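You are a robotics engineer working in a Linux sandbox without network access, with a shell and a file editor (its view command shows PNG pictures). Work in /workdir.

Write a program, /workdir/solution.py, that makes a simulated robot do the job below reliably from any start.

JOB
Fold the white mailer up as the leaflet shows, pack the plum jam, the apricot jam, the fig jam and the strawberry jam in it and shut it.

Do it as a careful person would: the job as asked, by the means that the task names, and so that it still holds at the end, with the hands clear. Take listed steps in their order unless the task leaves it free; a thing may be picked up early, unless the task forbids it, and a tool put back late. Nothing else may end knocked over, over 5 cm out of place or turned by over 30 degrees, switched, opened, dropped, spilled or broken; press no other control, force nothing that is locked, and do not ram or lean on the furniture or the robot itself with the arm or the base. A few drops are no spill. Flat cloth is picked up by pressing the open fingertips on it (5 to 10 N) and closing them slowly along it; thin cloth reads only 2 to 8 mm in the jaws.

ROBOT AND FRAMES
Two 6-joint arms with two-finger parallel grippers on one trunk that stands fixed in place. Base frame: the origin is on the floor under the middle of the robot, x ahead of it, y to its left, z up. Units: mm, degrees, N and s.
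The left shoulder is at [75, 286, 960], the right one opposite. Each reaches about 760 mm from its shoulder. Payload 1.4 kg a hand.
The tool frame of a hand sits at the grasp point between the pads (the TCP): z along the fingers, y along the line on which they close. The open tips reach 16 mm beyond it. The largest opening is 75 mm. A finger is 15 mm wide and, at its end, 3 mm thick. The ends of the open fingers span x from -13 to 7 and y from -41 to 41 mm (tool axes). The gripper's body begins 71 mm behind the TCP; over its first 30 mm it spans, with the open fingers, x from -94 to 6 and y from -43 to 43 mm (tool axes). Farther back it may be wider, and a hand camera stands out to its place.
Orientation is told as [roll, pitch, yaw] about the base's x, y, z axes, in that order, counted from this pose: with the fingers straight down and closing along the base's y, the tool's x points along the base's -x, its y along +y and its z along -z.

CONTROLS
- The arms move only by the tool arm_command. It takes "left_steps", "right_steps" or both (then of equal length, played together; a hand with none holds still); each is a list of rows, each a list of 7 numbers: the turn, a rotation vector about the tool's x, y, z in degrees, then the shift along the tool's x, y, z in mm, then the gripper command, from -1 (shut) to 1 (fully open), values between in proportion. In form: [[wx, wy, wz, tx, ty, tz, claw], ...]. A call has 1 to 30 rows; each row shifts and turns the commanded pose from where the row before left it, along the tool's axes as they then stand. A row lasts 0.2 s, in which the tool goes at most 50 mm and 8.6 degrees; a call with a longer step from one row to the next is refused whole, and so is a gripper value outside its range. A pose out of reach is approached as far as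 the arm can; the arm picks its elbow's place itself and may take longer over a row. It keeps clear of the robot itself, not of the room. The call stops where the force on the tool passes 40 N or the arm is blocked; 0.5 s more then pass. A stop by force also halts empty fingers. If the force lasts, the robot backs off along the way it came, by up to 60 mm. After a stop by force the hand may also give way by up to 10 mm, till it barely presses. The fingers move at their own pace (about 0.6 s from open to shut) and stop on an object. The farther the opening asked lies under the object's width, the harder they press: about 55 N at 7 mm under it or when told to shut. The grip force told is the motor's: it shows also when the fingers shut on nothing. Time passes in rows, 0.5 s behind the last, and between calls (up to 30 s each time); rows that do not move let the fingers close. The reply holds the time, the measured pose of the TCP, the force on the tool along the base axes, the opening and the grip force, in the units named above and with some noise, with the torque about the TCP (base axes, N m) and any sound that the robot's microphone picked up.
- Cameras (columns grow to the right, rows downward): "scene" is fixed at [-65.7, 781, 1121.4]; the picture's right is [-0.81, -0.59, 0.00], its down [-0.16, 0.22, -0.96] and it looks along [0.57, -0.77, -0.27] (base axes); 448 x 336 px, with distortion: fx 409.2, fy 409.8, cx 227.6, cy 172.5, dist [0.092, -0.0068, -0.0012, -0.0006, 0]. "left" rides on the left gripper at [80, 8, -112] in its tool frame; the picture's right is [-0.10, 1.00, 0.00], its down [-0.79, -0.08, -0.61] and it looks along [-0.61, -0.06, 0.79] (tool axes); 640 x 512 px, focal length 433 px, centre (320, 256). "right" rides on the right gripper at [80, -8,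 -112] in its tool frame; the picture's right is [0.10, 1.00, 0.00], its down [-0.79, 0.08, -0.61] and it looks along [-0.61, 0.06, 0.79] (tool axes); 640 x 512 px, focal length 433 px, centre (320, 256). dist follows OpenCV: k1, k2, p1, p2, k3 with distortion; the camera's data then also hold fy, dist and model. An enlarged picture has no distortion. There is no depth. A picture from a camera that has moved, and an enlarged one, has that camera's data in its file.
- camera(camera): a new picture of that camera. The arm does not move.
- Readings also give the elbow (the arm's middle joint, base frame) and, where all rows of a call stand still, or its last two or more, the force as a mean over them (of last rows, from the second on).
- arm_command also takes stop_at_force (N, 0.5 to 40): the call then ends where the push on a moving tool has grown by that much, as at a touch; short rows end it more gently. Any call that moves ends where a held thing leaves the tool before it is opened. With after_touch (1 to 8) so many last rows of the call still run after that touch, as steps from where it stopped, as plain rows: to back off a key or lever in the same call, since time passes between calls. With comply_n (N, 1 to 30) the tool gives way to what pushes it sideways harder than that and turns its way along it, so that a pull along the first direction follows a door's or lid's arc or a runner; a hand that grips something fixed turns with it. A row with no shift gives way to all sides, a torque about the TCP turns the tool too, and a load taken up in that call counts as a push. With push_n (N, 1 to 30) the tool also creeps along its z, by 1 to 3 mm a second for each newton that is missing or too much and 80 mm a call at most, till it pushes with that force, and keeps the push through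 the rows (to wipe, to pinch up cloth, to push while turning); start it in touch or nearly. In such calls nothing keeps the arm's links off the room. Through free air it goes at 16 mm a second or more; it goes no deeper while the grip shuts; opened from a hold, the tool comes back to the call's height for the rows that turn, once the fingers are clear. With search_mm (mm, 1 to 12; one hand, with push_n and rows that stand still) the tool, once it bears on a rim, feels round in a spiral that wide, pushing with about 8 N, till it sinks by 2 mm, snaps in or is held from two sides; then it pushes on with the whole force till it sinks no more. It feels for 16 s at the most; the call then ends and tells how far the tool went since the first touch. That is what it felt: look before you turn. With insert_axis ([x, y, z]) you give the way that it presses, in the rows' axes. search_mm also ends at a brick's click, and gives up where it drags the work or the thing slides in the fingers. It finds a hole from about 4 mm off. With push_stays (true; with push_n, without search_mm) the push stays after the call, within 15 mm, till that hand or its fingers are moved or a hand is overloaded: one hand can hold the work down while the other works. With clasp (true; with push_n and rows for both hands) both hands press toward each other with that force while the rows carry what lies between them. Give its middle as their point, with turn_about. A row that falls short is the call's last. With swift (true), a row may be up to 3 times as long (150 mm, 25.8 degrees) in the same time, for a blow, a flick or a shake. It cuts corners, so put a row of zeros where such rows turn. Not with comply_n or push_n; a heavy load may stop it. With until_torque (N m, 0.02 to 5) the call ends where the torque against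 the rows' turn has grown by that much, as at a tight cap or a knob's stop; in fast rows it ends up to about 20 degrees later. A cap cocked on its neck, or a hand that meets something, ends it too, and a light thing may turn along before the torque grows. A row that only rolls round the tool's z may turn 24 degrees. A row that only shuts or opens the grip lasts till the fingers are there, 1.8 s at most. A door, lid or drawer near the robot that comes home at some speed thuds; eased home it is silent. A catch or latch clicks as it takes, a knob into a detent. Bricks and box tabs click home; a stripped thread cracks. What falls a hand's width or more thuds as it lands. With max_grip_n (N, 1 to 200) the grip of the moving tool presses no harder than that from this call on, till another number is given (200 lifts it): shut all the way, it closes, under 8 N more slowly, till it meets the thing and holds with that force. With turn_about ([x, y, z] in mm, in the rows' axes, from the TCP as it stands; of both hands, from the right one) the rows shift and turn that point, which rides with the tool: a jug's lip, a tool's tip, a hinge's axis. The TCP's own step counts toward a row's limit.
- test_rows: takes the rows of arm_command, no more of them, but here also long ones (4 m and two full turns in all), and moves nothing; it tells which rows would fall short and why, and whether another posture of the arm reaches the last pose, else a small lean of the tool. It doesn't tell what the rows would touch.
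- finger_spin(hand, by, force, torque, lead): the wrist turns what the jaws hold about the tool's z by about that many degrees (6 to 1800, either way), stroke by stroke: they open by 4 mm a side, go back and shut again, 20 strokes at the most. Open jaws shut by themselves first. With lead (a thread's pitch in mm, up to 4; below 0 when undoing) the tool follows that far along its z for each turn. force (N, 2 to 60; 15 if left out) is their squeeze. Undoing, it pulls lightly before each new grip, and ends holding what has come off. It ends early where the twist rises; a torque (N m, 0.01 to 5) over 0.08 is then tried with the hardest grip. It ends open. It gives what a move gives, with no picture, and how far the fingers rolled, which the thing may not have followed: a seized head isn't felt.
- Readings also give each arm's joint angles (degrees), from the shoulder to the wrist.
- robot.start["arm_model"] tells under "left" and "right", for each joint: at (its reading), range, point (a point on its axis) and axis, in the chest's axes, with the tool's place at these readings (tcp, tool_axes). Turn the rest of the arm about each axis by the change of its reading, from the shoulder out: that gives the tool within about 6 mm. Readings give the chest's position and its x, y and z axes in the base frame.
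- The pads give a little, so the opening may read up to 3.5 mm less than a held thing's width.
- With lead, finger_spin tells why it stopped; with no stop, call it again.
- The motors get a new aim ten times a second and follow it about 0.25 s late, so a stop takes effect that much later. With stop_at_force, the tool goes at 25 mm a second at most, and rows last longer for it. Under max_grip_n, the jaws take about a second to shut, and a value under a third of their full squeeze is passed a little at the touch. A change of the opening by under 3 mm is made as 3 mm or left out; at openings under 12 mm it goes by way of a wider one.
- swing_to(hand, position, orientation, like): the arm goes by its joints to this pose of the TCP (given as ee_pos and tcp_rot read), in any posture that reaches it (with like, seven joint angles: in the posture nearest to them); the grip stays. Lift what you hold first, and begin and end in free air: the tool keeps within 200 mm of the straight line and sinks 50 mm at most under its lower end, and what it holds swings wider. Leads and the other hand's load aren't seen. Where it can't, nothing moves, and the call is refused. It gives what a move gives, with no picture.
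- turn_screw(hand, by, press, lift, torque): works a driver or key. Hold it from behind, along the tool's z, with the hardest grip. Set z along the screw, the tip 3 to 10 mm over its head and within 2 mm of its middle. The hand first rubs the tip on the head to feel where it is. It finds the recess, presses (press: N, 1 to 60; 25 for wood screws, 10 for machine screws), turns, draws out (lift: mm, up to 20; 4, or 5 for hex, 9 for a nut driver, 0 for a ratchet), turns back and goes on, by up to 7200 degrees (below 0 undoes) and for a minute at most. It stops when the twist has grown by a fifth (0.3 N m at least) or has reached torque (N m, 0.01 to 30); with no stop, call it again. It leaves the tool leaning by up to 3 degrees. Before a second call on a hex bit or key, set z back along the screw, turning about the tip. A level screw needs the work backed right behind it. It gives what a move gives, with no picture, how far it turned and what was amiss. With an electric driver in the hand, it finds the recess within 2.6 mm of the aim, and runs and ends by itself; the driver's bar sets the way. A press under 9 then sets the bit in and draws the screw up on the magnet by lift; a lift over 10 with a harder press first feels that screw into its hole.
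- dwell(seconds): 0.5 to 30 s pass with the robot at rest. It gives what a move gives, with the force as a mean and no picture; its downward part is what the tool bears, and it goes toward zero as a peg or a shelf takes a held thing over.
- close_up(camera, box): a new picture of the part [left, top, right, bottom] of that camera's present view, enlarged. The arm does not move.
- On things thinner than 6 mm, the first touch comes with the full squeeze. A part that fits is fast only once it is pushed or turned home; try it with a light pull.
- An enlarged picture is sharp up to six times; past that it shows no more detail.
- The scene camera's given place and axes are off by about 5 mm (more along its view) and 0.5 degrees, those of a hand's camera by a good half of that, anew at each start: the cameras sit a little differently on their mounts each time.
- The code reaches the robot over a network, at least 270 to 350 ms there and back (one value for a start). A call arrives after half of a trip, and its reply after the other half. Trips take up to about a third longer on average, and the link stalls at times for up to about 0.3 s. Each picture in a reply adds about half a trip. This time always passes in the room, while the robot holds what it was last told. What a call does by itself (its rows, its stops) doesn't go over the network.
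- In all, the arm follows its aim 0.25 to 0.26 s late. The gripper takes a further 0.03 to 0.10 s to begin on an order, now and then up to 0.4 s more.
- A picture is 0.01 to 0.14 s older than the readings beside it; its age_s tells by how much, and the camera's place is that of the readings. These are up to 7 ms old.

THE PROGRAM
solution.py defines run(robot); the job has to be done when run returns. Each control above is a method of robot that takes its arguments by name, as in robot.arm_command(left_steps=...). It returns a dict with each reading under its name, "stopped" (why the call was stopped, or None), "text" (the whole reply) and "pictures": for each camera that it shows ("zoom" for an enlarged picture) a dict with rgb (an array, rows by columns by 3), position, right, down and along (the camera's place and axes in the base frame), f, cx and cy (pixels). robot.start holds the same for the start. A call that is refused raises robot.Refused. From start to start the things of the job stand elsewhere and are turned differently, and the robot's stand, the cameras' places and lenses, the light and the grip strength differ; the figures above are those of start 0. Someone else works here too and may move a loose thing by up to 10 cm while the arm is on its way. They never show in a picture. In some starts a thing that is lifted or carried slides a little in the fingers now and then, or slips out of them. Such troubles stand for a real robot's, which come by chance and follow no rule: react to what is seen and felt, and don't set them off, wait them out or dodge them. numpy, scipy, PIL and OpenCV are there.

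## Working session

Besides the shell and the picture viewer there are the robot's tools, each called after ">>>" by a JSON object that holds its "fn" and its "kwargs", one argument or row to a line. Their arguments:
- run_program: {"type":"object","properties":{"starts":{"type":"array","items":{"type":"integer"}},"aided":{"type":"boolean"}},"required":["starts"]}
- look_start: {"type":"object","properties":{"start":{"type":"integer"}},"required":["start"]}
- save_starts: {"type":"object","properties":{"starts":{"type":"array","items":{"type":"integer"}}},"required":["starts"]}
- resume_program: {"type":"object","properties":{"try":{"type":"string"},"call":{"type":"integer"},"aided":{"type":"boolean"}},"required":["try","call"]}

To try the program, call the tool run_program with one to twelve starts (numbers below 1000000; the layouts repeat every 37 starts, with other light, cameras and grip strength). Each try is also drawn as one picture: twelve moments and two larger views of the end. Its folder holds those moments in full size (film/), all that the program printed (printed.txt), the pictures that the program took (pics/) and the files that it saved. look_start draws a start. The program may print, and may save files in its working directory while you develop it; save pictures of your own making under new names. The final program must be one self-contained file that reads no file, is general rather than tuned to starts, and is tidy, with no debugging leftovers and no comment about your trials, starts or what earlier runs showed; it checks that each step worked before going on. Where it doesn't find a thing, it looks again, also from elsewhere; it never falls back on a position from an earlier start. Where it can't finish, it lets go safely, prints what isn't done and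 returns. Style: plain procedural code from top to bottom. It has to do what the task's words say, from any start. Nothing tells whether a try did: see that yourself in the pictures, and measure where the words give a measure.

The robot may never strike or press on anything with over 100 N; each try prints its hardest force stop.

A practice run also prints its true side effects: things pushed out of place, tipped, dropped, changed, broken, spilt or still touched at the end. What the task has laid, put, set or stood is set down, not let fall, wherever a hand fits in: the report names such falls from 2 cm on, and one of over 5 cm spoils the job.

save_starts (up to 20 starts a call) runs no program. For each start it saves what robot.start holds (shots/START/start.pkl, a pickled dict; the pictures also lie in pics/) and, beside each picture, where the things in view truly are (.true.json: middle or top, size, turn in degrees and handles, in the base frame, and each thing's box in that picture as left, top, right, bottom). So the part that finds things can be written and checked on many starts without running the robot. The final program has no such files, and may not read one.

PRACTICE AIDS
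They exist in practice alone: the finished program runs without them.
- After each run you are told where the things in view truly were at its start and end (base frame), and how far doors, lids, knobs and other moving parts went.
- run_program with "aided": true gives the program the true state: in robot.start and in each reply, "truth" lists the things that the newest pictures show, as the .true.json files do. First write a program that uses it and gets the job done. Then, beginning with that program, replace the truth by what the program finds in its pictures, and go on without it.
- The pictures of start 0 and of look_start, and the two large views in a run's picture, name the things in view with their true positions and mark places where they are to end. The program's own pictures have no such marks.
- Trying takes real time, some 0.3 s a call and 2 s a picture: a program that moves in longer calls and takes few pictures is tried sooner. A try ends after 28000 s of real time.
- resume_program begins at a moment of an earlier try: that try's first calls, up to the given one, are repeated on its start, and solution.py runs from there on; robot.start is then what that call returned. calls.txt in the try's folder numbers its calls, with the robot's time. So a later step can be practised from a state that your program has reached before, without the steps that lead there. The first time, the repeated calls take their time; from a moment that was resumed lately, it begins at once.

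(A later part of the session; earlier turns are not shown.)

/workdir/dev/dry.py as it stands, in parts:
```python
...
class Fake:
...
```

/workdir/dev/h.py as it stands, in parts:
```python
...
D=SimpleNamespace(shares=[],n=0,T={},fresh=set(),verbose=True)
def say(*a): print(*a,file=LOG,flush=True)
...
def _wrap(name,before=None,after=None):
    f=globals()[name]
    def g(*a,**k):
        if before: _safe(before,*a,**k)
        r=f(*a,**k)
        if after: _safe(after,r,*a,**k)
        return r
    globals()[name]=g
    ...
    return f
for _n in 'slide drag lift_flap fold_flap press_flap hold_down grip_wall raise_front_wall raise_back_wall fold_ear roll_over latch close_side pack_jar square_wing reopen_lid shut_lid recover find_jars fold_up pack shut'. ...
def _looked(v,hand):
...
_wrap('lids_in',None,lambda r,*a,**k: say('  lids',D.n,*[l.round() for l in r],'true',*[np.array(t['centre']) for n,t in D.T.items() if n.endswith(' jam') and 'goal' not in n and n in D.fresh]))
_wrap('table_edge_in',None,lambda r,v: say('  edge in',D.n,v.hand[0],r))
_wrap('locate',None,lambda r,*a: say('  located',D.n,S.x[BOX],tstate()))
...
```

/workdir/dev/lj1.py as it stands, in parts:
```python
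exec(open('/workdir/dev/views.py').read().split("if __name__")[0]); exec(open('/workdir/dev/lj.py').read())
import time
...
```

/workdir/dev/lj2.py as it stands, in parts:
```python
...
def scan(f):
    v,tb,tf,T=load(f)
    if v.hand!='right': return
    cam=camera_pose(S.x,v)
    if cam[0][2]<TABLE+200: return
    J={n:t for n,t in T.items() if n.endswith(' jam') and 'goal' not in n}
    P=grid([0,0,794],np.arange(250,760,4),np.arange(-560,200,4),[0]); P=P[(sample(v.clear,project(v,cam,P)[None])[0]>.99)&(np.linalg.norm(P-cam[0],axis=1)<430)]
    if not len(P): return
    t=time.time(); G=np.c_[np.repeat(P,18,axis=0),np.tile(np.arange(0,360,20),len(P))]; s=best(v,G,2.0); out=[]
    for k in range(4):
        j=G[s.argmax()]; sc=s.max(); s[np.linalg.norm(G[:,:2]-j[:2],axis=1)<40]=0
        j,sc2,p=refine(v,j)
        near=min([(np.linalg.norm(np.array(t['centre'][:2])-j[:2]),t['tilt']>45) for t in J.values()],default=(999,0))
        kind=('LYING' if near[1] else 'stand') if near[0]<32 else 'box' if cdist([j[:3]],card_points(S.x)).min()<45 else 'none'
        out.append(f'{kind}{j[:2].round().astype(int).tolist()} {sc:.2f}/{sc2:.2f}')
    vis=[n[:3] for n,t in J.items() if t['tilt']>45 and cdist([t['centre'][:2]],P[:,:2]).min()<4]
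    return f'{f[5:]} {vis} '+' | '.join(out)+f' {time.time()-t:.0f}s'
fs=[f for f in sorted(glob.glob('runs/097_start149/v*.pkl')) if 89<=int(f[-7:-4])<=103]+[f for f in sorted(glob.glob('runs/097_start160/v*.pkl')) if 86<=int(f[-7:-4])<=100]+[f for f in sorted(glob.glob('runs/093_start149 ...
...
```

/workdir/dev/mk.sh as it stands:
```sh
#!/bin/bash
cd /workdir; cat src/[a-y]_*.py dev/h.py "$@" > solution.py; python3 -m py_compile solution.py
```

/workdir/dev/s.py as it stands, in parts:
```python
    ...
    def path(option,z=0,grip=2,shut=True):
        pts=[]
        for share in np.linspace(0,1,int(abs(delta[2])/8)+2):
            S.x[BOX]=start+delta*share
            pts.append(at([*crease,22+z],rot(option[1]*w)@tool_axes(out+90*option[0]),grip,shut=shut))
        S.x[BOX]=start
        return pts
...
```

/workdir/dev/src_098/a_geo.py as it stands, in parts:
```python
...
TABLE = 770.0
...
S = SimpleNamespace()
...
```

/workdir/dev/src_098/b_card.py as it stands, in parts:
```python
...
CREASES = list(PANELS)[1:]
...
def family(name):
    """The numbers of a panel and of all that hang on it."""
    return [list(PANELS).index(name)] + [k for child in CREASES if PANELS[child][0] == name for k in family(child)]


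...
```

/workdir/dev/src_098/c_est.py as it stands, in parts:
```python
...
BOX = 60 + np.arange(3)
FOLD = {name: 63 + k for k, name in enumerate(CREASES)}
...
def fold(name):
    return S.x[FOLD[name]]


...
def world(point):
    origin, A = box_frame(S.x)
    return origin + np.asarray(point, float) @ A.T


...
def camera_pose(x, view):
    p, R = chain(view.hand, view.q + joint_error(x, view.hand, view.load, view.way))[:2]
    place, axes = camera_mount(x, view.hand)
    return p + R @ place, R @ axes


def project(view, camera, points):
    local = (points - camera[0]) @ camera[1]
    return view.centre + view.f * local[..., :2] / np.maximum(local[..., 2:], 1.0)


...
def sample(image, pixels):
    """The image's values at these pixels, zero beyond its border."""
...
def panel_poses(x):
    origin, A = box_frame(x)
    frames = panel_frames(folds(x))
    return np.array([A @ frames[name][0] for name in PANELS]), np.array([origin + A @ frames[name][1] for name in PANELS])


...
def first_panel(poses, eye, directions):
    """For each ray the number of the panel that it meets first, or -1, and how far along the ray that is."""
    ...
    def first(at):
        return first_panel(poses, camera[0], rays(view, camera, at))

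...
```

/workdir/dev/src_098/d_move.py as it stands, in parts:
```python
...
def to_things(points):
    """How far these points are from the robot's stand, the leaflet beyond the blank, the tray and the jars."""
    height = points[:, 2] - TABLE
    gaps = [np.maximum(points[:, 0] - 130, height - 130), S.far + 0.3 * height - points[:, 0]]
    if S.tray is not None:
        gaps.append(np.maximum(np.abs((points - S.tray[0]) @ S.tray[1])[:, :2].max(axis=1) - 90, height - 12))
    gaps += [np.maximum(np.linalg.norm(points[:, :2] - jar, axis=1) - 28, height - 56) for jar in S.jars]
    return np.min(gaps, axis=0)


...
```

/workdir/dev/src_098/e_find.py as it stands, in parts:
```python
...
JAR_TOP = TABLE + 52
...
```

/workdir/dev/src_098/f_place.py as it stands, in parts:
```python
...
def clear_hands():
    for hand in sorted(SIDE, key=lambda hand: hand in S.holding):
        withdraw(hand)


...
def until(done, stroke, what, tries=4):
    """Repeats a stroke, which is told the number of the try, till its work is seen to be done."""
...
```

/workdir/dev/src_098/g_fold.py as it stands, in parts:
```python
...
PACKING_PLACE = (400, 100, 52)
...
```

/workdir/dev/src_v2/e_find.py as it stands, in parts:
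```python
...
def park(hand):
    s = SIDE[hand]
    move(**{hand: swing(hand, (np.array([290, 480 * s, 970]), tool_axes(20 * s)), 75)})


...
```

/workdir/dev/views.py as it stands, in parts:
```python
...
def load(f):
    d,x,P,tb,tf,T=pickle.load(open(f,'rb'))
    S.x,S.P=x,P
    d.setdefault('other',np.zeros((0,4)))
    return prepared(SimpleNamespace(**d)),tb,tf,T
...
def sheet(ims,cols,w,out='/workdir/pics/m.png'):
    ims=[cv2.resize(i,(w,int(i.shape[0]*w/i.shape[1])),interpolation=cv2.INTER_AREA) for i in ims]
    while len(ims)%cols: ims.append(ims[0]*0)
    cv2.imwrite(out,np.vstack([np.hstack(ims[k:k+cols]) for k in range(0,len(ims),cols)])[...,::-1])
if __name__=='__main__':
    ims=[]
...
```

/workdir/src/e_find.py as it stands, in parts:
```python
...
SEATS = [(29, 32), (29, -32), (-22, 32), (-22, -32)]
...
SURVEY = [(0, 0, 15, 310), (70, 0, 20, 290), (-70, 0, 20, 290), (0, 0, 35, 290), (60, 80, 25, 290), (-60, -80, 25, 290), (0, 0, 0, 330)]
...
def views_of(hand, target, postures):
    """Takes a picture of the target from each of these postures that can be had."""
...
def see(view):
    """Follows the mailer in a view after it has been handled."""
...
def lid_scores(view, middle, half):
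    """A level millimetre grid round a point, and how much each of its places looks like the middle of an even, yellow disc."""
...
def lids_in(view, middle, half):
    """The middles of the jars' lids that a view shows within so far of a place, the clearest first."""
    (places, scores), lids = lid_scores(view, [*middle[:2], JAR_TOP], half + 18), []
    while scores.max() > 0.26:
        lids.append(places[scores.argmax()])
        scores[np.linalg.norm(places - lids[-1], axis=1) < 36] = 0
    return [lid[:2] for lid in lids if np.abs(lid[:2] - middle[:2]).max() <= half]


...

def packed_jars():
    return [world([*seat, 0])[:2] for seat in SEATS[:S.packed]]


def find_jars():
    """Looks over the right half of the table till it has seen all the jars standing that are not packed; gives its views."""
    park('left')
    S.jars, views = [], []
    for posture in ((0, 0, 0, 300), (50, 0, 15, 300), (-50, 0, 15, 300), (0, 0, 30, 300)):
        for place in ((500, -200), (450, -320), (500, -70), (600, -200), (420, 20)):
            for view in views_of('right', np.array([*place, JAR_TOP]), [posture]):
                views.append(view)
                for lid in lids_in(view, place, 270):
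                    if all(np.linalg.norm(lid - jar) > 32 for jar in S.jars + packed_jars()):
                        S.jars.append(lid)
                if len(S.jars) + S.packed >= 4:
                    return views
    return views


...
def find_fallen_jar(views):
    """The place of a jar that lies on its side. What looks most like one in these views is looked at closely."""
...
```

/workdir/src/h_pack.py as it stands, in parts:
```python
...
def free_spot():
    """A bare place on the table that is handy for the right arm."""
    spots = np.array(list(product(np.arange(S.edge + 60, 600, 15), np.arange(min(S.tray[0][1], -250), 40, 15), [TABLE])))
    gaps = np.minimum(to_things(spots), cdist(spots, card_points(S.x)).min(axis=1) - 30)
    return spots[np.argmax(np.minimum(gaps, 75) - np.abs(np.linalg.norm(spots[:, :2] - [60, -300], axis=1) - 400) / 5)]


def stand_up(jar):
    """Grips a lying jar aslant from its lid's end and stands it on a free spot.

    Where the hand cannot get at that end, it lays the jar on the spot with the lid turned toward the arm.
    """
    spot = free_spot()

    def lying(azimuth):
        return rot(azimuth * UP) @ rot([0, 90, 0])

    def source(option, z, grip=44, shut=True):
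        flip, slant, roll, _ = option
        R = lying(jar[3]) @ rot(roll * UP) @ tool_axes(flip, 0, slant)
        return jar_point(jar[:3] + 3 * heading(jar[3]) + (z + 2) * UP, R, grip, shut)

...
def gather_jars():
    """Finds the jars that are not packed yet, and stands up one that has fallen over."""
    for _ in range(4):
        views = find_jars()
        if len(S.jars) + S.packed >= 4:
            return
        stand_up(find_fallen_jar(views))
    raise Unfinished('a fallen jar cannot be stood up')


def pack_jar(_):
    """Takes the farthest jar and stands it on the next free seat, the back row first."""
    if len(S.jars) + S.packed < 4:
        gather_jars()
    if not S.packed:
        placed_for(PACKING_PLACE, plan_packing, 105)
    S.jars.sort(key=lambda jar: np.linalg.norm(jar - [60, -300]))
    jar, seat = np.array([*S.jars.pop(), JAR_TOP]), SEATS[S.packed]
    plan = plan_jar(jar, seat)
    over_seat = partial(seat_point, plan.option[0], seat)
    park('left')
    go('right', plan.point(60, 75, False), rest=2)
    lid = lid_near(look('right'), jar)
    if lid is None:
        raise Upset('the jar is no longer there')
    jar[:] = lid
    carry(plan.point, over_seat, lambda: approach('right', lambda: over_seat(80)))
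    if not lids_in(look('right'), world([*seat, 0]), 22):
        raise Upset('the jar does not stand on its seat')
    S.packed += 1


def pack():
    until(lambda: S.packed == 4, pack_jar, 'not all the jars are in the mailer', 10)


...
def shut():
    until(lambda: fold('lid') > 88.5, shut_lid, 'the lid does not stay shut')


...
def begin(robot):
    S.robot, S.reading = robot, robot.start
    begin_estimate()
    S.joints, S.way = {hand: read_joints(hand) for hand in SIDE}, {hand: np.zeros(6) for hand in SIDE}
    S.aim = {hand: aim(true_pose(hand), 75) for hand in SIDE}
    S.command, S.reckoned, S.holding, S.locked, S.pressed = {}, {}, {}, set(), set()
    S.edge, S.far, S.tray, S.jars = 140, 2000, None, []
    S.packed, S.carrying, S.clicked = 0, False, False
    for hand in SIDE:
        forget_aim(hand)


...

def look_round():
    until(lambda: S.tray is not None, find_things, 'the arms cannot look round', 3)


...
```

```bash
cd /workdir && python3 - <<'E'
p='src/e_find.py'; s=open(p).read()
s=s.replace('''def packed_jars():
    return [world([*seat, 0])[:2] for seat in SEATS[:S.packed]]
''','''def packed_jars():
    return [world([*seat, 0])[:2] for seat in SEATS if seat not in S.free]


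def check_seats():
    """Sees which seats in the mailer are still free."""
    park('left')
    S.free = SEATS
    for view in islice(views_of('right', world([0, 0, 48]), SURVEY), 3):
        see(view)
        S.free = [seat for seat in S.free if not lids_in(view, world([*seat, 0]), 22)]
        if not S.free:
            return
''').replace("if len(S.jars) + S.packed >= 4:","if len(S.jars) >= len(S.free):")
open(p,'w').write(s)
p='src/h_pack.py'; s=open(p).read()
s=s.replace('''    for _ in range(4):
        views = find_jars()
        if len(S.jars) + S.packed >= 4:
            return''','''    check_seats()
    for _ in range(4):
        views = find_jars()
        if len(S.jars) >= len(S.free):
            return''')
s=s.replace('''    if len(S.jars) + S.packed < 4:
        gather_jars()
    if not S.packed:
''','''    if len(S.jars) < len(S.free):
        return gather_jars()
    if S.free == SEATS:
''').replace("SEATS[S.packed]","S.free[0]")
s=s.replace('''    S.packed += 1
''','''    S.free = S.free[1:]
    if not S.free:
        check_seats()
''').replace("until(lambda: S.packed == 4, pack_jar, 'not all the jars are in the mailer', 10)","until(lambda: not S.free, pack_jar, 'not all the jars are in the mailer', 16)")
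s=s.replace("S.packed, S.carrying, S.clicked = 0, False, False","S.free, S.carrying, S.clicked = SEATS, False, False")
open(p,'w').write(s)
p='dev/h.py'; s=open(p).read()
s=s.replace("recover find_jars fold_up","recover find_jars check_seats stand_up fold_up")
s=s.replace("_wrap('table_edge_in'","_wrap('lying_near',None,lambda r,v,j,h,t: h and say('  lying',D.n,round(r[0],2),r[1].round(),*[(t['centre'],t['tilt']) for n,t in D.T.items() if n.endswith(' jam') and 'goal' not in n and n in D.fresh and t['tilt']]))\n_wrap('check_seats',None,lambda r: say('  free',S.free))\n_wrap('lid_near',None,lambda r,*a: say('  lid near',r))\n_wrap('carry',lambda s,*a: say('  carry',s.args))\n_wrap('table_edge_in'")
open(p,'w').write(s)
p='dev/dry.py'; s=open(p).read()
s=s.replace("def look_round():","lid_near=lambda v,p: p.copy()\ndef look_round():")
open(p,'w').write(s)
E
grep -n "packed" src/*.py
cat > dev/su.py <<'E'
import sys; sys.argv=sys.argv[:1]
exec(open('/workdir/dev/dry.py').read())
K=1; f=Fake(); begin(f); look_round(); S.x[BOX]=PACKING_PLACE
for n in CREASES: S.x[FOLD[n]]=90
S.x[FOLD['lid']]=-76
print(S.tray[0],S.edge,free_spot()); S.jars=S.jars[:1]
_e=easiest; R=[]
class Stop(Exception): pass
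def easiest(*a,**k):
    R.append(_e(*a,**k)); raise Stop
for x,y in ((350,-150),(450,-200),(560,-200),(667,-239),(720,-200),(600,-30)):
    row=[]; t=time.time()
    for az in range(0,360,45):
        try: stand_up(np.array([x,y,793.,az]))
        except Stop: row.append(f'{R[-1].score:.0f}{list(R[-1].option)}'.replace(' ',''))
    print(x,y,*row,f'{time.time()-t:.0f}s')
E
dev/mk.sh && python3 dev/su.py
```

```text
src/e_find.py:184:def packed_jars():
src/e_find.py:200:    """Looks over the right half of the table till it has seen all the jars standing that are not packed; gives its views."""
src/e_find.py:208:                    if all(np.linalg.norm(lid - jar) > 32 for jar in S.jars + packed_jars()):
src/e_find.py:261:    places = places[cdist(places[:, :2], [(0, 0), *S.jars, *packed_jars()]).min(axis=1) > 36]
src/h_pack.py:112:    """Finds the jars that are not packed yet, and stands up one that has fallen over."""
[ 421.2 -349.2  770. ] 186 [ 426.  -139.2  770. ]
350 -150 9[0,90,0,-90] 9[0,90,0,-90] 13[0,54,-15,0] 14[0,42,0,0] 13[180,42,0,-60] 13[180,42,0,-60] 14[0,48,0,0] 13[0,54,15,0] 1s
450 -200 9[0,90,0,-90] 9[0,90,0,-90] 14[0,48,-15,0] 14[0,42,0,0] 13[180,42,0,-60] 13[180,42,0,-60] 10[180,70,0,0] 9[0,90,0,-90] 1s
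560 -200 9[0,110,0,-90] 9[0,110,0,-90] 12[0,54,-30,0] 13[180,42,0,-60] 13[180,42,0,-60] 10[180,70,0,0] 13[0,48,0,0] 9[0,110,0,-90] 1s
667 -239 -15[0,42,-45,-90] -15[0,42,-45,-90] -15[0,42,-45,-90] -15[0,42,-45,-90] -15[0,42,-45,-90] -15[0,42,-45,-90] -15[0,42,-45,-90] -15[0,42,-45,-90] 3s
720 -200 -15[0,42,-45,-90] -15[0,42,-45,-90] -15[0,42,-45,-90] -15[0,42,-45,-90] -15[0,42,-45,-90] -15[0,42,-45,-90] -15[0,42,-45,-90] -15[0,42,-45,-90] 2s
600 -30 9[0,128,0,-90] 9[0,128,-15,-90] 8[0,90,-45,-90] 12[0,54,-30,0] 13[180,42,0,-60] 13[180,42,0,-60] 11[0,54,30,0] 9[180,90,45,0] 1s
```

```bash
cd /workdir && python3 - <<'E'
import json,glob
for k in range(0,37,2):
    names={}
    for f in glob.glob(f'shots/{k}/pics/*.true.json')+glob.glob(f'shots/{k}/*.true.json'):
        T=json.load(open(f)); T=T if isinstance(T,list) else T.get('things',T)
        for t in T:
            if not t['name'].startswith('white mailer ') and 'jam' not in t['name']: names[t['name']]=t
    print(k,*[f"{n}:{[round(v) for v in t.get('centre',t.get('top',[]))]}{[round(v) for v in t.get('size',[])]}y{t.get('yaw')}" for n,t in names.items() if n!='white mailer'])
E
```

```text
0
2
4
6
8
10
12
14
16
18
20
22
24
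26
28
30
32
34
36
```

```bash
cd /workdir && ls shots | tr '\n' ' '; ls shots/$(ls shots | head -1) shots/$(ls shots | head -1)/pics; python3 - <<'E'
import pickle,glob
for f in sorted(glob.glob('runs/093_start*/cp_*.pkl'))[:1]:
    a,b=pickle.load(open(f,'rb')); print([n for n in b['T'] if not n.startswith('white mailer ')])
E
python3 - <<'E'
import cv2,numpy as np,glob
fs=sorted(glob.glob('/workdir/shots/*/pics/*scene.png'))[:37:3][:12]
ims=[cv2.imread(f) for f in fs]; print(len(fs))
cv2.imwrite('/workdir/pics/m.png',np.vstack([np.hstack(ims[k:k+4]) for k in range(0,len(ims)//4*4,4)]))
E
```

```text
0 1 10 11 12 13 14 15 16 17 18 19 2 20 21 22 23 24 25 26 27 28 29 3 30 31 32 33 34 35 36 4 5 6 7 8 9 shots/0:
pics
start.pkl

shots/0/pics:
000_left.json
000_left.png
000_left.true.json
000_right.json
000_right.png
000_right.true.json
000_scene.json
000_scene.png
000_scene.true.json
['white mailer', 'plum jam', 'apricot jam', 'fig jam', 'strawberry jam', 'jam tray', 'mailer leaflet']
12
```

View /workdir/pics/m.png

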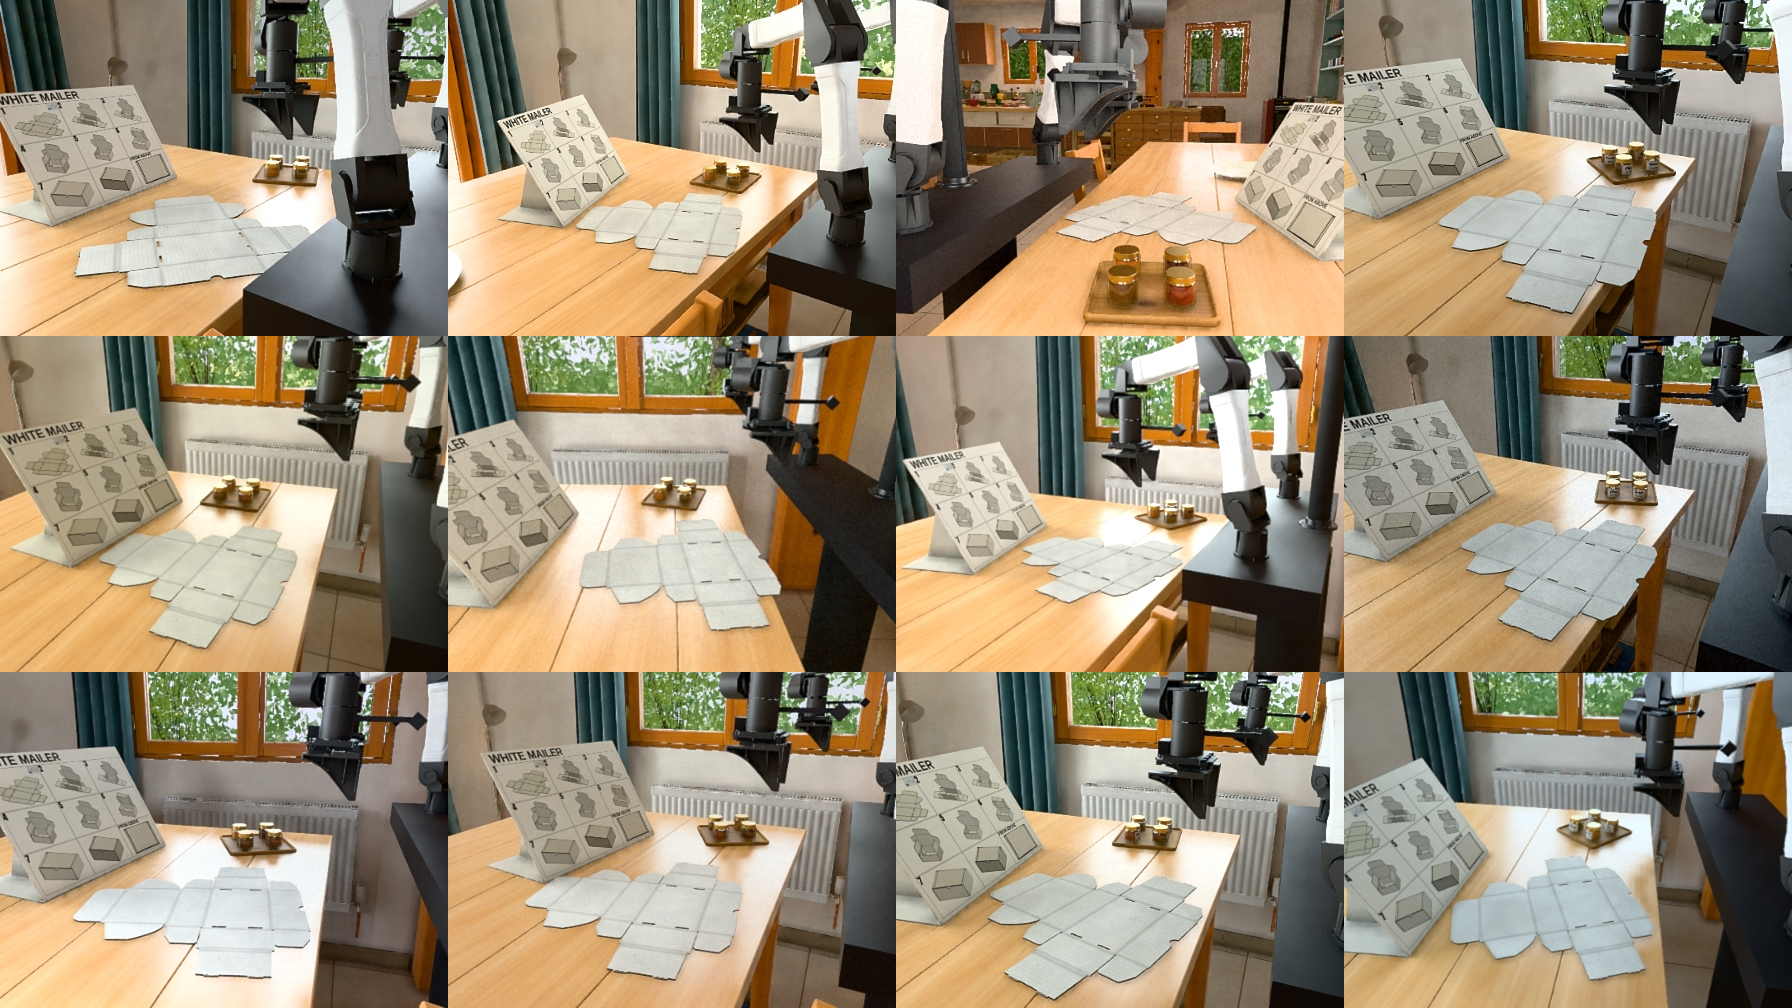

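```bash
cd /workdir && python3 - <<'E'
p='src/d_move.py'; s=open(p).read()
s=s.replace('''    """How far these points are from the robot's stand, the leaflet beyond the blank, the tray and the jars."""
    height = points[:, 2] - TABLE
    gaps = [np.maximum(points[:, 0] - 130, height - 130), S.far + 0.3 * height - points[:, 0]]
''','''    """How far these points are from the robot's stand, the leaflet, the tray and the jars.

    The leaflet may be anywhere beyond the blank, except where a jar is being fetched from.
    """
    height = points[:, 2] - TABLE
    gaps = [np.maximum(points[:, 0] - 130, height - 130),
            np.maximum(S.far + 0.3 * height - points[:, 0], 110 - np.linalg.norm(points[:, :2] - S.fetching, axis=1))]
''')
open(p,'w').write(s)
p='src/h_pack.py'; s=open(p).read()
s=s.replace("np.arange(min(S.tray[0][1], -250), 40, 15)","S.tray[0][1] + np.arange(-30, 300, 15)")
s=s.replace("    spot = free_spot()\n","    spot, S.fetching = free_spot(), jar[:2]\n")
s=s.replace('''    jar, seat = np.array([*S.jars.pop(), JAR_TOP]), S.free[0]
''','''    S.fetching = S.jars.pop()
    jar, seat = np.array([*S.fetching, JAR_TOP]), S.free[0]
''')
s=s.replace("S.edge, S.far, S.tray, S.jars = 140, 2000, None, []","S.edge, S.far, S.tray, S.jars, S.fetching = 140, 2000, None, [], np.zeros(2)")
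open(p,'w').write(s)
E
dev/mk.sh && python3 dev/su.py | tail -3
cat > dev/j.py <<'E'
BATCHES=['093','097']
def job():
    S.fetching=np.zeros(2); S.free=SEATS[S.packed:]
    if fold('back')<20:
        S.jars=[]
        for k in range(6):
            views=find_jars()
            if len(S.jars)>=4: break
            try: stand_up(find_fallen_jar(views))
            except Upset: clear_hands()
    else:
        pack(); shut()
    clear_hands()
E
dev/mk.sh dev/r.py dev/j.py
```

```text
667 -239 9[0,128,0,-90] 9[0,128,-15,-90] 9[180,70,-30,0] 13[180,42,-15,-60] 13[180,42,0,-60] 13[180,42,0,-60] 9[180,70,30,0] 9[0,128,15,-90] 1s
720 -200 -15[0,42,-45,-90] 5[0,128,-30,-90] -2[180,90,-45,0] 8[180,42,-30,-60] 13[180,42,0,-60] 11[180,42,15,-60] -2[180,90,45,0] 5[0,128,30,-90] 1s
600 -30 9[0,128,0,-90] 9[0,128,0,-90] 9[0,128,-15,-90] 12[0,54,-30,0] 13[180,42,0,-60] 13[180,42,0,-60] 13[180,42,15,-60] 9[180,90,45,0] 1s
```

>>> {"fn": "resume_program", "kwargs": {
  "try": "097_start149",
  "call": 124,
  "aided": true
}}

```text
start 149: the program ran to its end; ended at 335 s after 16 calls; force stops 0; side effects: none; picture: runs/098_start149/film.png
truly, at the start (base frame, mm): white mailer middle [315.0, 119.0, 771.0], turned -90.0 degrees; plum jam middle [465.0, -314.0, 799.0], turned -174.0 degrees; white mailer inside top [319.0, 119.0, 773.0], turned -90.0 degrees; apricot jam middle [386.0, -305.0, 799.0], turned 162.0 degrees; fig jam middle [377.0, -385.0, 799.0], turned -174.0 degrees; strawberry jam middle [457.0, -393.0, 799.0], turned 162.0 degrees; white mailer right outer wall middle [315.0, -1.0, 771.0], turned to -0.0 degrees (shut 90.0, open 0.0); white mailer right front ear middle [227.0, 9.0, 771.0], turned to -0.0 degrees (shut 90.0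, open 0.0); white mailer right wall top middle [315.0, -36.0, 771.0], turned to -0.0 degrees (shut 90.0, open 0.0); white mailer right inner wall middle [315.0, -70.0, 771.0], turned to 0.0 degrees (shut 90.0, open 0.0); white mailer right back ear middle [402.0, 9.0, 771.0], turned to -0.0 degrees (shut 90.0, open 0.0); white mailer front wall middle [226.0, 119.0, 771.0], turned to 0.0 degrees (shut 90.0, open 0.0); white mailer back wall middle [404.0, 119.0, 771.0], turned to -0.0 degrees (shut 90.0, open 0.0); white mailer right lid wing middle [492.0, 19.0, 771.0], turned to 0.0 degrees (shut 90.0, open 0.0); white mailer left front ear middle [227.0, 230.0, 771.0], turned to -0.0 degrees (shut 90.0, open 0.0); white mailer left outer wall middle [315.0, 239.0, 771.0], turned to -0.0 degrees (shut 90.0, open 0.0)
truly, at the end (base frame, mm): white mailer middle [315.0, 119.0, 771.0], turned -90.0 degrees; plum jam middle [380.0, -371.0, 799.0], turned 151.0 degrees; white mailer inside top [319.0, 119.0, 773.0], turned -90.0 degrees; apricot jam middle [321.0, -208.0, 793.0], turned -156.0 degrees; fig jam middle [543.0, -82.0, 793.0], turned 43.0 degrees; strawberry jam middle [457.0, -393.0, 799.0], turned 162.0 degrees; white mailer right inner wall middle [315.0, -70.0, 771.0], turned to 0.0 degrees (shut 90.0, open 0.0); white mailer right back ear middle [402.0, 9.0, 771.0], turned to -0.0 degrees (shut 90.0, open 0.0); white mailer right wall top middle [315.0, -36.0, 771.0], turned to -0.0 degrees (shut 90.0, open 0.0); white mailer left inner wall middle [315.0, 308.0, 771.0], turned to 0.0 degrees (shut 90.0, open 0.0); white mailer right lid wing middle [492.0, 19.0, 771.0], turned to 0.0 degrees (shut 90.0, open 0.0); white mailer right outer wall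 middle [315.0, -1.0, 771.0], turned to -0.0 degrees (shut 90.0, open 0.0); jam tray middle [421.0, -349.0, 776.0], turned 174.0 degrees; white mailer left wall top middle [315.0, 274.0, 771.0], turned to -0.0 degrees (shut 90.0, open 0.0); white mailer left outer wall middle [315.0, 239.0, 771.0], turned to -0.0 degrees (shut 90.0, open 0.0); white mailer left front ear middle [227.0, 230.0, 771.0], turned to -0.0 degrees (shut 90.0, open 0.0)
truly, parts that move: white mailer right outer wall turns from 90 (shut) to 0 (open) degrees: -0 at the start, -0 to -0 on the way, -0 at the end; white mailer right front ear turns from 90 (shut) to 0 (open) degrees: -0 at the start, -0 to -0 on the way, -0 at the end; white mailer right wall top turns from 90 (shut) to 0 (open) degrees: -0 at the start, -0 to -0 on the way, -0 at the end; white mailer right inner wall turns from 90 (shut) to 0 (open) degrees: 0 at the start, 0 to 0 on the way, 0 at the end; white mailer right back ear turns from 90 (shut) to 0 (open) degrees: -0 at the start, -0 to -0 on the way, -0 at the end; white mailer front wall turns from 90 (shut) to 0 (open) degrees: 0 at the start, 0 to 0 on the way, 0 at the end; white mailer back wall turns from 90 (shut) to 0 (open) degrees: -0 at the start, -0 to -0 on the way, -0 at the end; white mailer right lid wing turns from 90 (shut) to 0 (open) degrees: 0 at the start, 0 to 0 on the way, 0 at the end
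```

```bash
cd /workdir && cut -c1-220 runs/098_start149/log.txt | tail -30
```

```text
resumed /workdir/runs/097_start149/cp_124.pkl
== 124 t306 find_jars [322. 126.   1.]
  lids 126 [ 475. -385.] true [ 380. -371.  799.] [ 321. -208.  793.] [543. -82. 793.] [ 457. -393.  799.]
  lids 128 [ 473. -385.] true [ 380. -371.  799.] [ 321. -208.  793.] [543. -82. 793.] [ 457. -393.  799.]
  lids 130 [536.  34.] true [ 380. -371.  799.] [ 321. -208.  793.] [543. -82. 793.] [ 457. -393.  799.]
  lids 132 [ 474. -384.] true [ 380. -371.  799.] [ 321. -208.  793.] [543. -82. 793.] [ 457. -393.  799.]
  lids 134 [533.  46.] true [ 380. -371.  799.] [ 321. -208.  793.] [543. -82. 793.] [ 457. -393.  799.]
  lids 136 [546.  -1.] true [ 380. -371.  799.] [ 321. -208.  793.] [543. -82. 793.] [ 457. -393.  799.]
  lids 138 [ 474. -388.] true [ 380. -371.  799.] [ 321. -208.  793.] [543. -82. 793.] [ 457. -393.  799.]
  lids 140 [557.  21.] [555.  99.] true [ 380. -371.  799.] [ 321. -208.  793.] [543. -82. 793.] [ 457. -393.  799.]
== end 140 334.6  B[315. 119.   0.]
```

```bash
cd /workdir && cat > dev/fl.py <<'E'
exec(open('/workdir/dev/views.py').read().split("if __name__")[0])
ims=[]
for n in (130,134,136,140):
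    v,tb,tf,T=load(f'/workdir/runs/098_start149/v{n}.pkl')
    places,scores=lid_scores(v,[500,-100,JAR_TOP],290); im=v.rgb[:400].copy()
    while scores.max()>0.24:
        p=places[scores.argmax()]; px=project(v,camera_pose(S.x,v),p); cv2.circle(im,np.int32(px).tolist(),4,(0,0,255),-1); cv2.putText(im,f'{scores.max():.2f}',np.int32(px+8).tolist(),0,.6,(255,0,0),2); scores[np.linalg.norm(places-p,axis=1)<36]=0
    ims.append(im)
sheet(ims,2,600)
E
python3 dev/fl.py
```

```text
(no output)
```

View /workdir/pics/m.png

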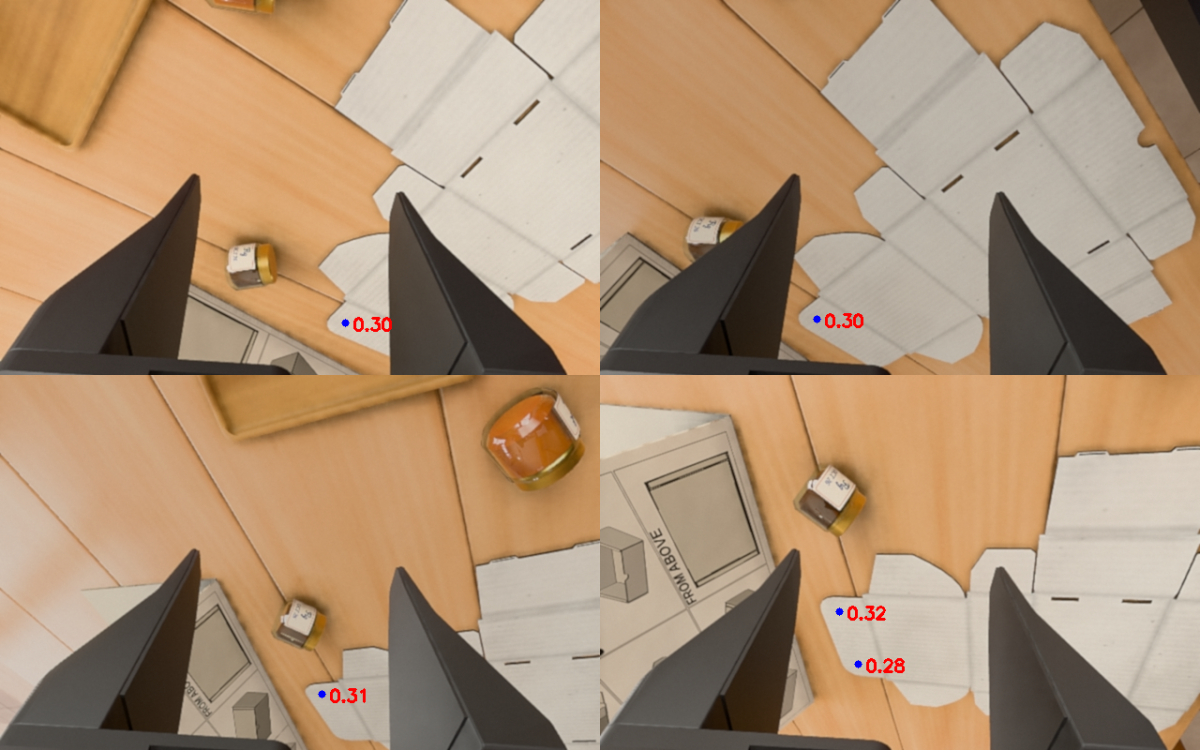

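```bash
cd /workdir && cat > dev/fl2.py <<'E'
exec(open('/workdir/dev/views.py').read().split("if __name__")[0])
from multiprocessing import Pool
import re
def scan(f):
    try: v,tb,tf,T=load(f)
    except Exception: return []
    if v.hand!='right': return []
    J=[np.array(t['centre'][:2]) for n,t in T.items() if n.endswith(' jam') and t['tilt']<20]
    cam=camera_pose(S.x,v); out=[]
    places,scores=lid_scores(v,[500,-100,JAR_TOP],300)
    while scores.max()>0.26:
        p=places[scores.argmax()]; sc=scores.max(); scores[np.linalg.norm(places-p,axis=1)<36]=0
        px=project(v,cam,p+np.array([(x,y,0) for x in(-9,0,9) for y in (-9,0,9)]))
        out.append((min([np.linalg.norm(j-p[:2]) for j in J],default=99)<30,sc,*np.median(sample(v.tones,px),axis=0),f,*p[:2]))
    return out
fs=[]
for d in sorted(glob.glob('runs/093_*')+glob.glob('runs/097_*')+glob.glob('runs/081_*')+glob.glob('runs/098_*')):
    if not os.path.exists(d+'/log.txt'): continue
    fs+=[f'{d}/v{int(n):03d}.pkl' for n in re.findall(r'  lids (\d+)',open(d+'/log.txt').read())]
print(len(fs))
with Pool(2) as p: R=sum(p.map(scan,fs),[])
pickle.dump(R,open('/tmp/fl2.pkl','wb'))
for ok in (True,False):
    A=np.array([r[1:4] for r in R if r[0]==ok]); print(ok,len(A),'score/bright/warm'); print(np.percentile(A,[0,1,5,50,95,100],axis=0).T.round(2))
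for r in sorted([r for r in R if r[0]],key=lambda r:r[3])[:6]+sorted([r for r in R if not r[0]],key=lambda r:-r[3])[:10]: print(r[0],np.round(r[1:4],2),r[4:])
E
OMP_NUM_THREADS=1 python3 dev/fl2.py
```

```text
307
True 648 score/bright/warm
[[ 0.26  0.27  0.33  0.57  0.78  0.84]
 [-1.56 -1.31 -1.06 -0.59  0.01  0.18]
 [ 0.    0.18  0.49  1.09  1.5   1.75]]
False 10 score/bright/warm
[[ 0.26  0.26  0.27  0.3   0.58  0.58]
 [-0.98 -0.97 -0.96 -0.05 -0.02 -0.01]
 [-0.    0.01  0.05  0.12  0.97  1.08]]
True [0.3 0.  0. ] ('runs/081_start55/v373.pkl', np.float64(467.0), np.float64(-330.0))
True [0.34 0.   0.  ] ('runs/081_start95/v439.pkl', np.float64(438.0), np.float64(-107.0))
True [0.26 0.   0.  ] ('runs/093_start151/v393.pkl', np.float64(453.0), np.float64(-138.0))
True [0.29 0.18 0.18] ('runs/093_start168/v487.pkl', np.float64(720.0), np.float64(-151.0))
True [0.31 0.17 0.18] ('runs/093_start168/v541.pkl', np.float64(719.0), np.float64(-152.0))
True [0.29 0.18 0.18] ('runs/093_start168/v469.pkl', np.float64(720.0), np.float64(-151.0))
False [ 0.58 -0.98  1.08] ('runs/093_start167/v413.pkl', np.float64(431.0), np.float64(88.0))
False [ 0.57 -0.76  0.84] ('runs/081_start56/v417.pkl', np.float64(435.0), np.float64(85.0))
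False [ 0.53 -0.94  0.76] ('runs/081_start42/v389.pkl', np.float64(385.0), np.float64(122.0))
False [ 0.27 -0.06  0.13] ('runs/098_start149/v126.pkl', np.float64(537.0), np.float64(100.0))
False [ 0.3  -0.05  0.12] ('runs/098_start149/v134.pkl', np.float64(533.0), np.float64(46.0))
False [ 0.3  -0.05  0.12] ('runs/098_start149/v130.pkl', np.float64(536.0), np.float64(34.0))
False [ 0.32 -0.03  0.12] ('runs/098_start149/v140.pkl', np.float64(557.0), np.float64(21.0))
False [ 0.31 -0.04  0.12] ('runs/098_start149/v136.pkl', np.float64(546.0), np.float64(-1.0))
False [ 0.28 -0.05  0.12] ('runs/098_start149/v140.pkl', np.float64(555.0), np.float64(99.0))
False [ 0.26 -0.01 -0.  ] ('runs/081_start38/v052.pkl', np.float64(537.0), np.float64(102.0))
```

```bash
cd /workdir && grep -n -A6 "^def family" src/b_card.py && python3 - <<'E'
p='src/e_find.py'; s=open(p).read()
s=s.replace('''    """The middles of the jars' lids that a view shows within so far of a place, the clearest first."""
    (places, scores), lids = lid_scores(view, [*middle[:2], JAR_TOP], half + 18), []
    while scores.max() > 0.26:
        lids.append(places[scores.argmax()])
        scores[np.linalg.norm(places - lids[-1], axis=1) < 36] = 0
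    return [lid[:2] for lid in lids if np.abs(lid[:2] - middle[:2]).max() <= half]
''','''    """The middles of the jars' lids that a view shows within so far of a place, but not the round corners of the mailer's flaps."""
    (places, scores), lids, eye = lid_scores(view, [*middle[:2], JAR_TOP], half + 18), [], camera_pose(S.x, view)[0]
    while scores.max() > 0.26:
        lid = places[scores.argmax()]
        scores[np.linalg.norm(places - lid, axis=1) < 36] = 0
        if np.abs(lid - middle)[:2].max() <= half and first_panel(panel_poses(S.x), eye, lid[None] - eye)[0][0] not in family('lid'):
            lids.append(lid[:2])
    return lids
''').replace("np.abs(lid - middle)[:2].max()","np.abs(lid[:2] - middle[:2]).max()")
open(p,'w').write(s)
E
dev/mk.sh dev/r.py dev/j.py
```

```text
56:def family(name):
57-    """The numbers of a panel and of all that hang on it."""
58-    return [list(PANELS).index(name)] + [k for child in CREASES if PANELS[child][0] == name for k in family(child)]
59-
60-
61-def within(outline, point):
62-    return cv2.pointPolygonTest(np.float32(outline), (float(point[0]), float(point[1])), False) >= 0
```

>>> {"fn": "resume_program", "kwargs": {
  "try": "097_start149",
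  "call": 124,
  "aided": true
}}

```text
start 149: the program ran to its end; ended at 832 s after 218 calls; force stops 0; side effects: none; picture: runs/099_start149/film.png
truly, at the start (base frame, mm): white mailer middle [315.0, 119.0, 771.0], turned -90.0 degrees; plum jam middle [465.0, -314.0, 799.0], turned -174.0 degrees; white mailer inside top [319.0, 119.0, 773.0], turned -90.0 degrees; apricot jam middle [386.0, -305.0, 799.0], turned 162.0 degrees; fig jam middle [377.0, -385.0, 799.0], turned -174.0 degrees; strawberry jam middle [457.0, -393.0, 799.0], turned 162.0 degrees; white mailer right outer wall middle [315.0, -1.0, 771.0], turned to -0.0 degrees (shut 90.0, open 0.0); white mailer right front ear middle [227.0, 9.0, 771.0], turned to -0.0 degrees (shut 90.0, open 0.0); white mailer right wall top middle [315.0, -36.0, 771.0], turned to -0.0 degrees (shut 90.0, open 0.0); white mailer right inner wall middle [315.0, -70.0, 771.0], turned to 0.0 degrees (shut 90.0, open 0.0); white mailer right back ear middle [402.0, 9.0, 771.0], turned to -0.0 degrees (shut 90.0, open 0.0); white mailer front wall middle [226.0, 119.0, 771.0], turned to 0.0 degrees (shut 90.0, open 0.0); white mailer back wall middle [404.0, 119.0, 771.0], turned to -0.0 degrees (shut 90.0, open 0.0); white mailer right lid wing middle [492.0, 19.0, 771.0], turned to 0.0 degrees (shut 90.0, open 0.0); white mailer left front ear middle [227.0, 230.0, 771.0], turned to -0.0 degrees (shut 90.0, open 0.0); white mailer left outer wall middle [315.0, 239.0, 771.0], turned to -0.0 degrees (shut 90.0, open 0.0)
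truly, at the end (base frame, mm): white mailer middle [315.0, 119.0, 771.0], turned -90.0 degrees; plum jam middle [518.0, -130.0, 793.0], turned 57.0 degrees; white mailer inside top [319.0, 119.0, 773.0], turned -90.0 degrees; apricot jam middle [321.0, -208.0, 793.0], turned -156.0 degrees; fig jam middle [432.0, -184.0, 793.0], turned -161.0 degrees; strawberry jam middle [457.0, -394.0, 799.0], turned 163.0 degrees; white mailer left inner wall middle [315.0, 308.0, 771.0], turned to 0.0 degrees (shut 90.0, open 0.0); jam tray middle [421.0, -349.0, 776.0], turned 174.0 degrees; white mailer left wall top middle [315.0, 274.0, 771.0], turned to -0.0 degrees (shut 90.0, open 0.0); white mailer right inner wall middle [315.0, -70.0, 771.0], turned to 0.0 degrees (shut 90.0, open 0.0); white mailer left outer wall middle [315.0, 239.0, 771.0], turned to -0.0 degrees (shut 90.0, open 0.0); white mailer right wall top middle [315.0, -36.0, 771.0], turned to -0.0 degrees (shut 90.0, open 0.0); white mailer left front ear middle [227.0, 230.0, 771.0], turned to -0.0 degrees (shut 90.0, open 0.0); white mailer right outer wall middle [315.0, -1.0, 771.0], turned to -0.0 degrees (shut 90.0, open 0.0); white mailer left back ear middle [403.0, 230.0, 771.0], turned to 0.0 degrees (shut 90.0, open 0.0); white mailer right back ear middle [402.0, 9.0, 771.0], turned to -0.0 degrees (shut 90.0, open 0.0)
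truly, parts that move: white mailer right outer wall turns from 90 (shut) to 0 (open) degrees: -0 at the start, -0 to -0 on the way, -0 at the end; white mailer right front ear turns from 90 (shut) to 0 (open) degrees: -0 at the start, -0 to -0 on the way, -0 at the end; white mailer right wall top turns from 90 (shut) to 0 (open) degrees: -0 at the start, -0 to -0 on the way, -0 at the end; white mailer right inner wall turns from 90 (shut) to 0 (open) degrees: 0 at the start, 0 to 0 on the way, 0 at the end; white mailer right back ear turns from 90 (shut) to 0 (open) degrees: -0 at the start, -0 to -0 on the way, -0 at the end; white mailer front wall turns from 90 (shut) to 0 (open) degrees: 0 at the start, 0 to 0 on the way, 0 at the end; white mailer back wall turns from 90 (shut) to 0 (open) degrees: -0 at the start, -0 to -0 on the way, -0 at the end; white mailer right lid wing turns from 90 (shut) to 0 (open) degrees: 0 at the start, 0 to 0 on the way, 0 at the end
```

```bash
cd /workdir && grep -av "  lids" runs/099_start149/log.txt | cut -c1-150 | sed 's/ B\[315.*//' | tail -90
```

```text
resumed /workdir/runs/097_start149/cp_124.pkl
== 124 t306 find_jars [322. 126.   1.]
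  . 165  r [ 197. -214.   77.] F [-2. -0. -0.] g 72.6 0 
  lying 166 0.62 [555. -72. 787. 136.] ([380.0, -371.0, 799.0], 90) ([321.0, -208.0, 793.0], 90) ([543.0, -82.0, 793.0], 90)
  . 167  r [ 204. -222.   76.] F [3. 2. 1.] g 72.6 0 
  lying 168 0.67 [552. -81. 797. 136.] ([380.0, -371.0, 799.0], 90) ([321.0, -208.0, 793.0], 90) ([543.0, -82.0, 793.0], 90)
  . 170  r [ 197. -204.   77.] F [ 1.  0. -1.] g 72.6 0 
  lying 171 0.71 [556. -72. 787. 138.] ([380.0, -371.0, 799.0], 90) ([321.0, -208.0, 793.0], 90) ([543.0, -82.0, 793.0], 90)
== 171 t425 stand_up [556.1 -71.8 787.2 137.6] [322. 126.   1.]
  . 173  r [ 209. -186.   82.] F [-3. -3.  0.] g 72.6 0 
  lying 174 0.58 [552. -73. 785. 133.] ([380.0, -371.0, 799.0], 90) ([321.0, -208.0, 793.0], 90) ([543.0, -82.0, 793.0], 90)
  carry ((0, 48, 0, 0),)
  . 175  r [ 227. -210.   11.] F [-2. -3.  0.] g 61.6 0 
  . 176  r [ 230. -209.   14.] F [3. 4. 1.] g 43.8 33 
  . 177  r [ 228. -211.   91.] F [-0.  0. -3.] g 43.8 33 
  . 179  r [ 116. -306.   93.] F [ 1. -0. -1.] g 43.8 33 
  . 180  r [ 112. -307.   29.] F [1. 0. 0.] g 43.8 32 
  . 181  r [ 115. -306.   28.] F [-0. -0.  0.] g 43.8 33 
  . 182  r [ 116. -306.   24.] F [1. 0. 0.] g 43.8 32 
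  . 183  r [ 116. -307.   21.] F [-0.  0. -0.] g 43.8 33 
  . 184  r [ 115. -307.   18.] F [ 1.  1. -1.] g 43.8 32 
  . 185  r [ 116. -306.   15.] F [-0.  0.  1.] g 43.8 32 
  . 186  r [ 116. -306.   13.] F [-0. -1.  0.] g 43.8 32 
  . 187  r [ 119. -305.   13.] F [-1. -0.  2.] g 43.8 32 
  . 188  r [ 120. -304.   12.] F [-3. -0.  5.] g 43.8 32 
  . 189  r [ 120. -305.   12.] F [-0. -0.  0.] g 53.7 0 
  . 190  r [ 121. -305.   93.] F [ 0.  0. -1.] g 53.7 0 
== 190 t467 find_jars [322. 126.   1.]
  . 231  r [  34. -491.   78.] F [-1. -0.  1.] g 74.8 0 
  lying 232 0.67 [ 399. -367.  796.  242.] ([380.0, -371.0, 799.0], 90) ([321.0, -208.0, 793.0], 90)
  . 233  r [  38. -498.   81.] F [ 2. -1.  0.] g 74.8 0 
  lying 234 0.7 [ 398. -368.  797.  242.] ([380.0, -371.0, 799.0], 90) ([321.0, -208.0, 793.0], 90)
  . 235  r [  43. -480.   81.] F [0. 0. 1.] g 74.8 0 
  lying 236 0.6 [ 398. -368.  798.  236.] ([380.0, -371.0, 799.0], 90) ([321.0, -208.0, 793.0], 90)
== 236 t585 stand_up [ 397.8 -368.   797.3  242.1] [322. 126.   1.]
  . 237  r [  48. -520.   89.] F [-0.  1.  0.] g 74.8 0 
  lying 238 0.59 [ 396. -370.  797.  240.] ([380.0, -371.0, 799.0], 90) ([321.0, -208.0, 793.0], 90)
  carry ((0, 42, 0, -30),)
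  . 239  r [  62. -493.   23.] F [-0. -1. -0.] g 62.0 0 
  . 240  r [  62. -493.   23.] F [ 0. -1.  1.] g 44.0 30 
   !! 241 stopped in row 6 (right hand): the held thing left the tool; the commanded pose is now the measured one
   !! UPSET 241 the arm was stopped in ['stand_up', 'carry', 'move', 'drive']
== 242 t602 find_jars [322. 126.   1.]
  . 285  r [  63. -509.   79.] F [-0.  1.  0.] g 75.0 0 
  lying 286 0.64 [ 428. -390.  794.  242.] ([406.0, -394.0, 798.0], 90) ([321.0, -208.0, 793.0], 90)
  . 287  r [  65. -521.   81.] F [ 0. -0. -0.] g 75.0 0 
  lying 288 0.69 [ 424. -391.  797.  240.] ([406.0, -394.0, 798.0], 90) ([321.0, -208.0, 793.0], 90)
  . 290  r [  74. -501.   83.] F [-1.  1. -0.] g 75.0 0 
  lying 291 0.54 [ 427. -394.  790.  242.] ([406.0, -394.0, 798.0], 90) ([321.0, -208.0, 793.0], 90)
== 291 t724 stand_up [ 424.3 -391.3  797.4  240. ] [322. 126.   1.]
  . 293  r [  73. -543.   89.] F [-1.  1.  0.] g 75.0 0 
  lying 294 0.76 [ 420. -397.  798.  242.] ([406.0, -394.0, 798.0], 90) ([321.0, -208.0, 793.0], 90)
  carry ((180, 48, 0, -60),)
  . 295  r [  84. -525.   21.] F [0. 0. 1.] g 61.8 0 
  . 296  r [  84. -525.   20.] F [-2.  1.  1.] g 43.6 33 
  . 297  r [  86. -525.  100.] F [-0. -1. -1.] g 43.6 33 
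  . 298  r [ 197. -250.   98.] F [-0. -0. -1.] g 43.6 32 
  . 299  r [ 196. -252.   33.] F [-1. -1. -1.] g 43.6 33 
  . 300  r [ 197. -251.   32.] F [ 0. -1.  0.] g 43.6 34 
  . 301  r [ 197. -251.   28.] F [-1. -0. -1.] g 43.6 33 
  . 302  r [ 198. -252.   26.] F [-1. -1. -1.] g 43.6 34 
  . 303  r [ 198. -252.   26.] F [-3. -1.  2.] g 43.6 33 
  . 304  r [ 199. -253.   25.] F [-4. -2.  3.] g 43.6 33 
  . 305  r [ 201. -253.   25.] F [-3. -2.  4.] g 43.6 33 
  . 306  r [ 203. -253.   25.] F [-3. -1.  5.] g 43.6 32 
  . 307  r [ 203. -253.   25.] F [-3. -0.  5.] g 43.6 33 
  . 308  r [ 201. -253.   20.] F [1. 3. 3.] g 53.5 0 
  . 309  r [ 199. -252.   96.] F [ 0. -0. -1.] g 53.5 0 
== 309 t763 find_jars [322. 126.   1.]
== end 342 831.6 
```

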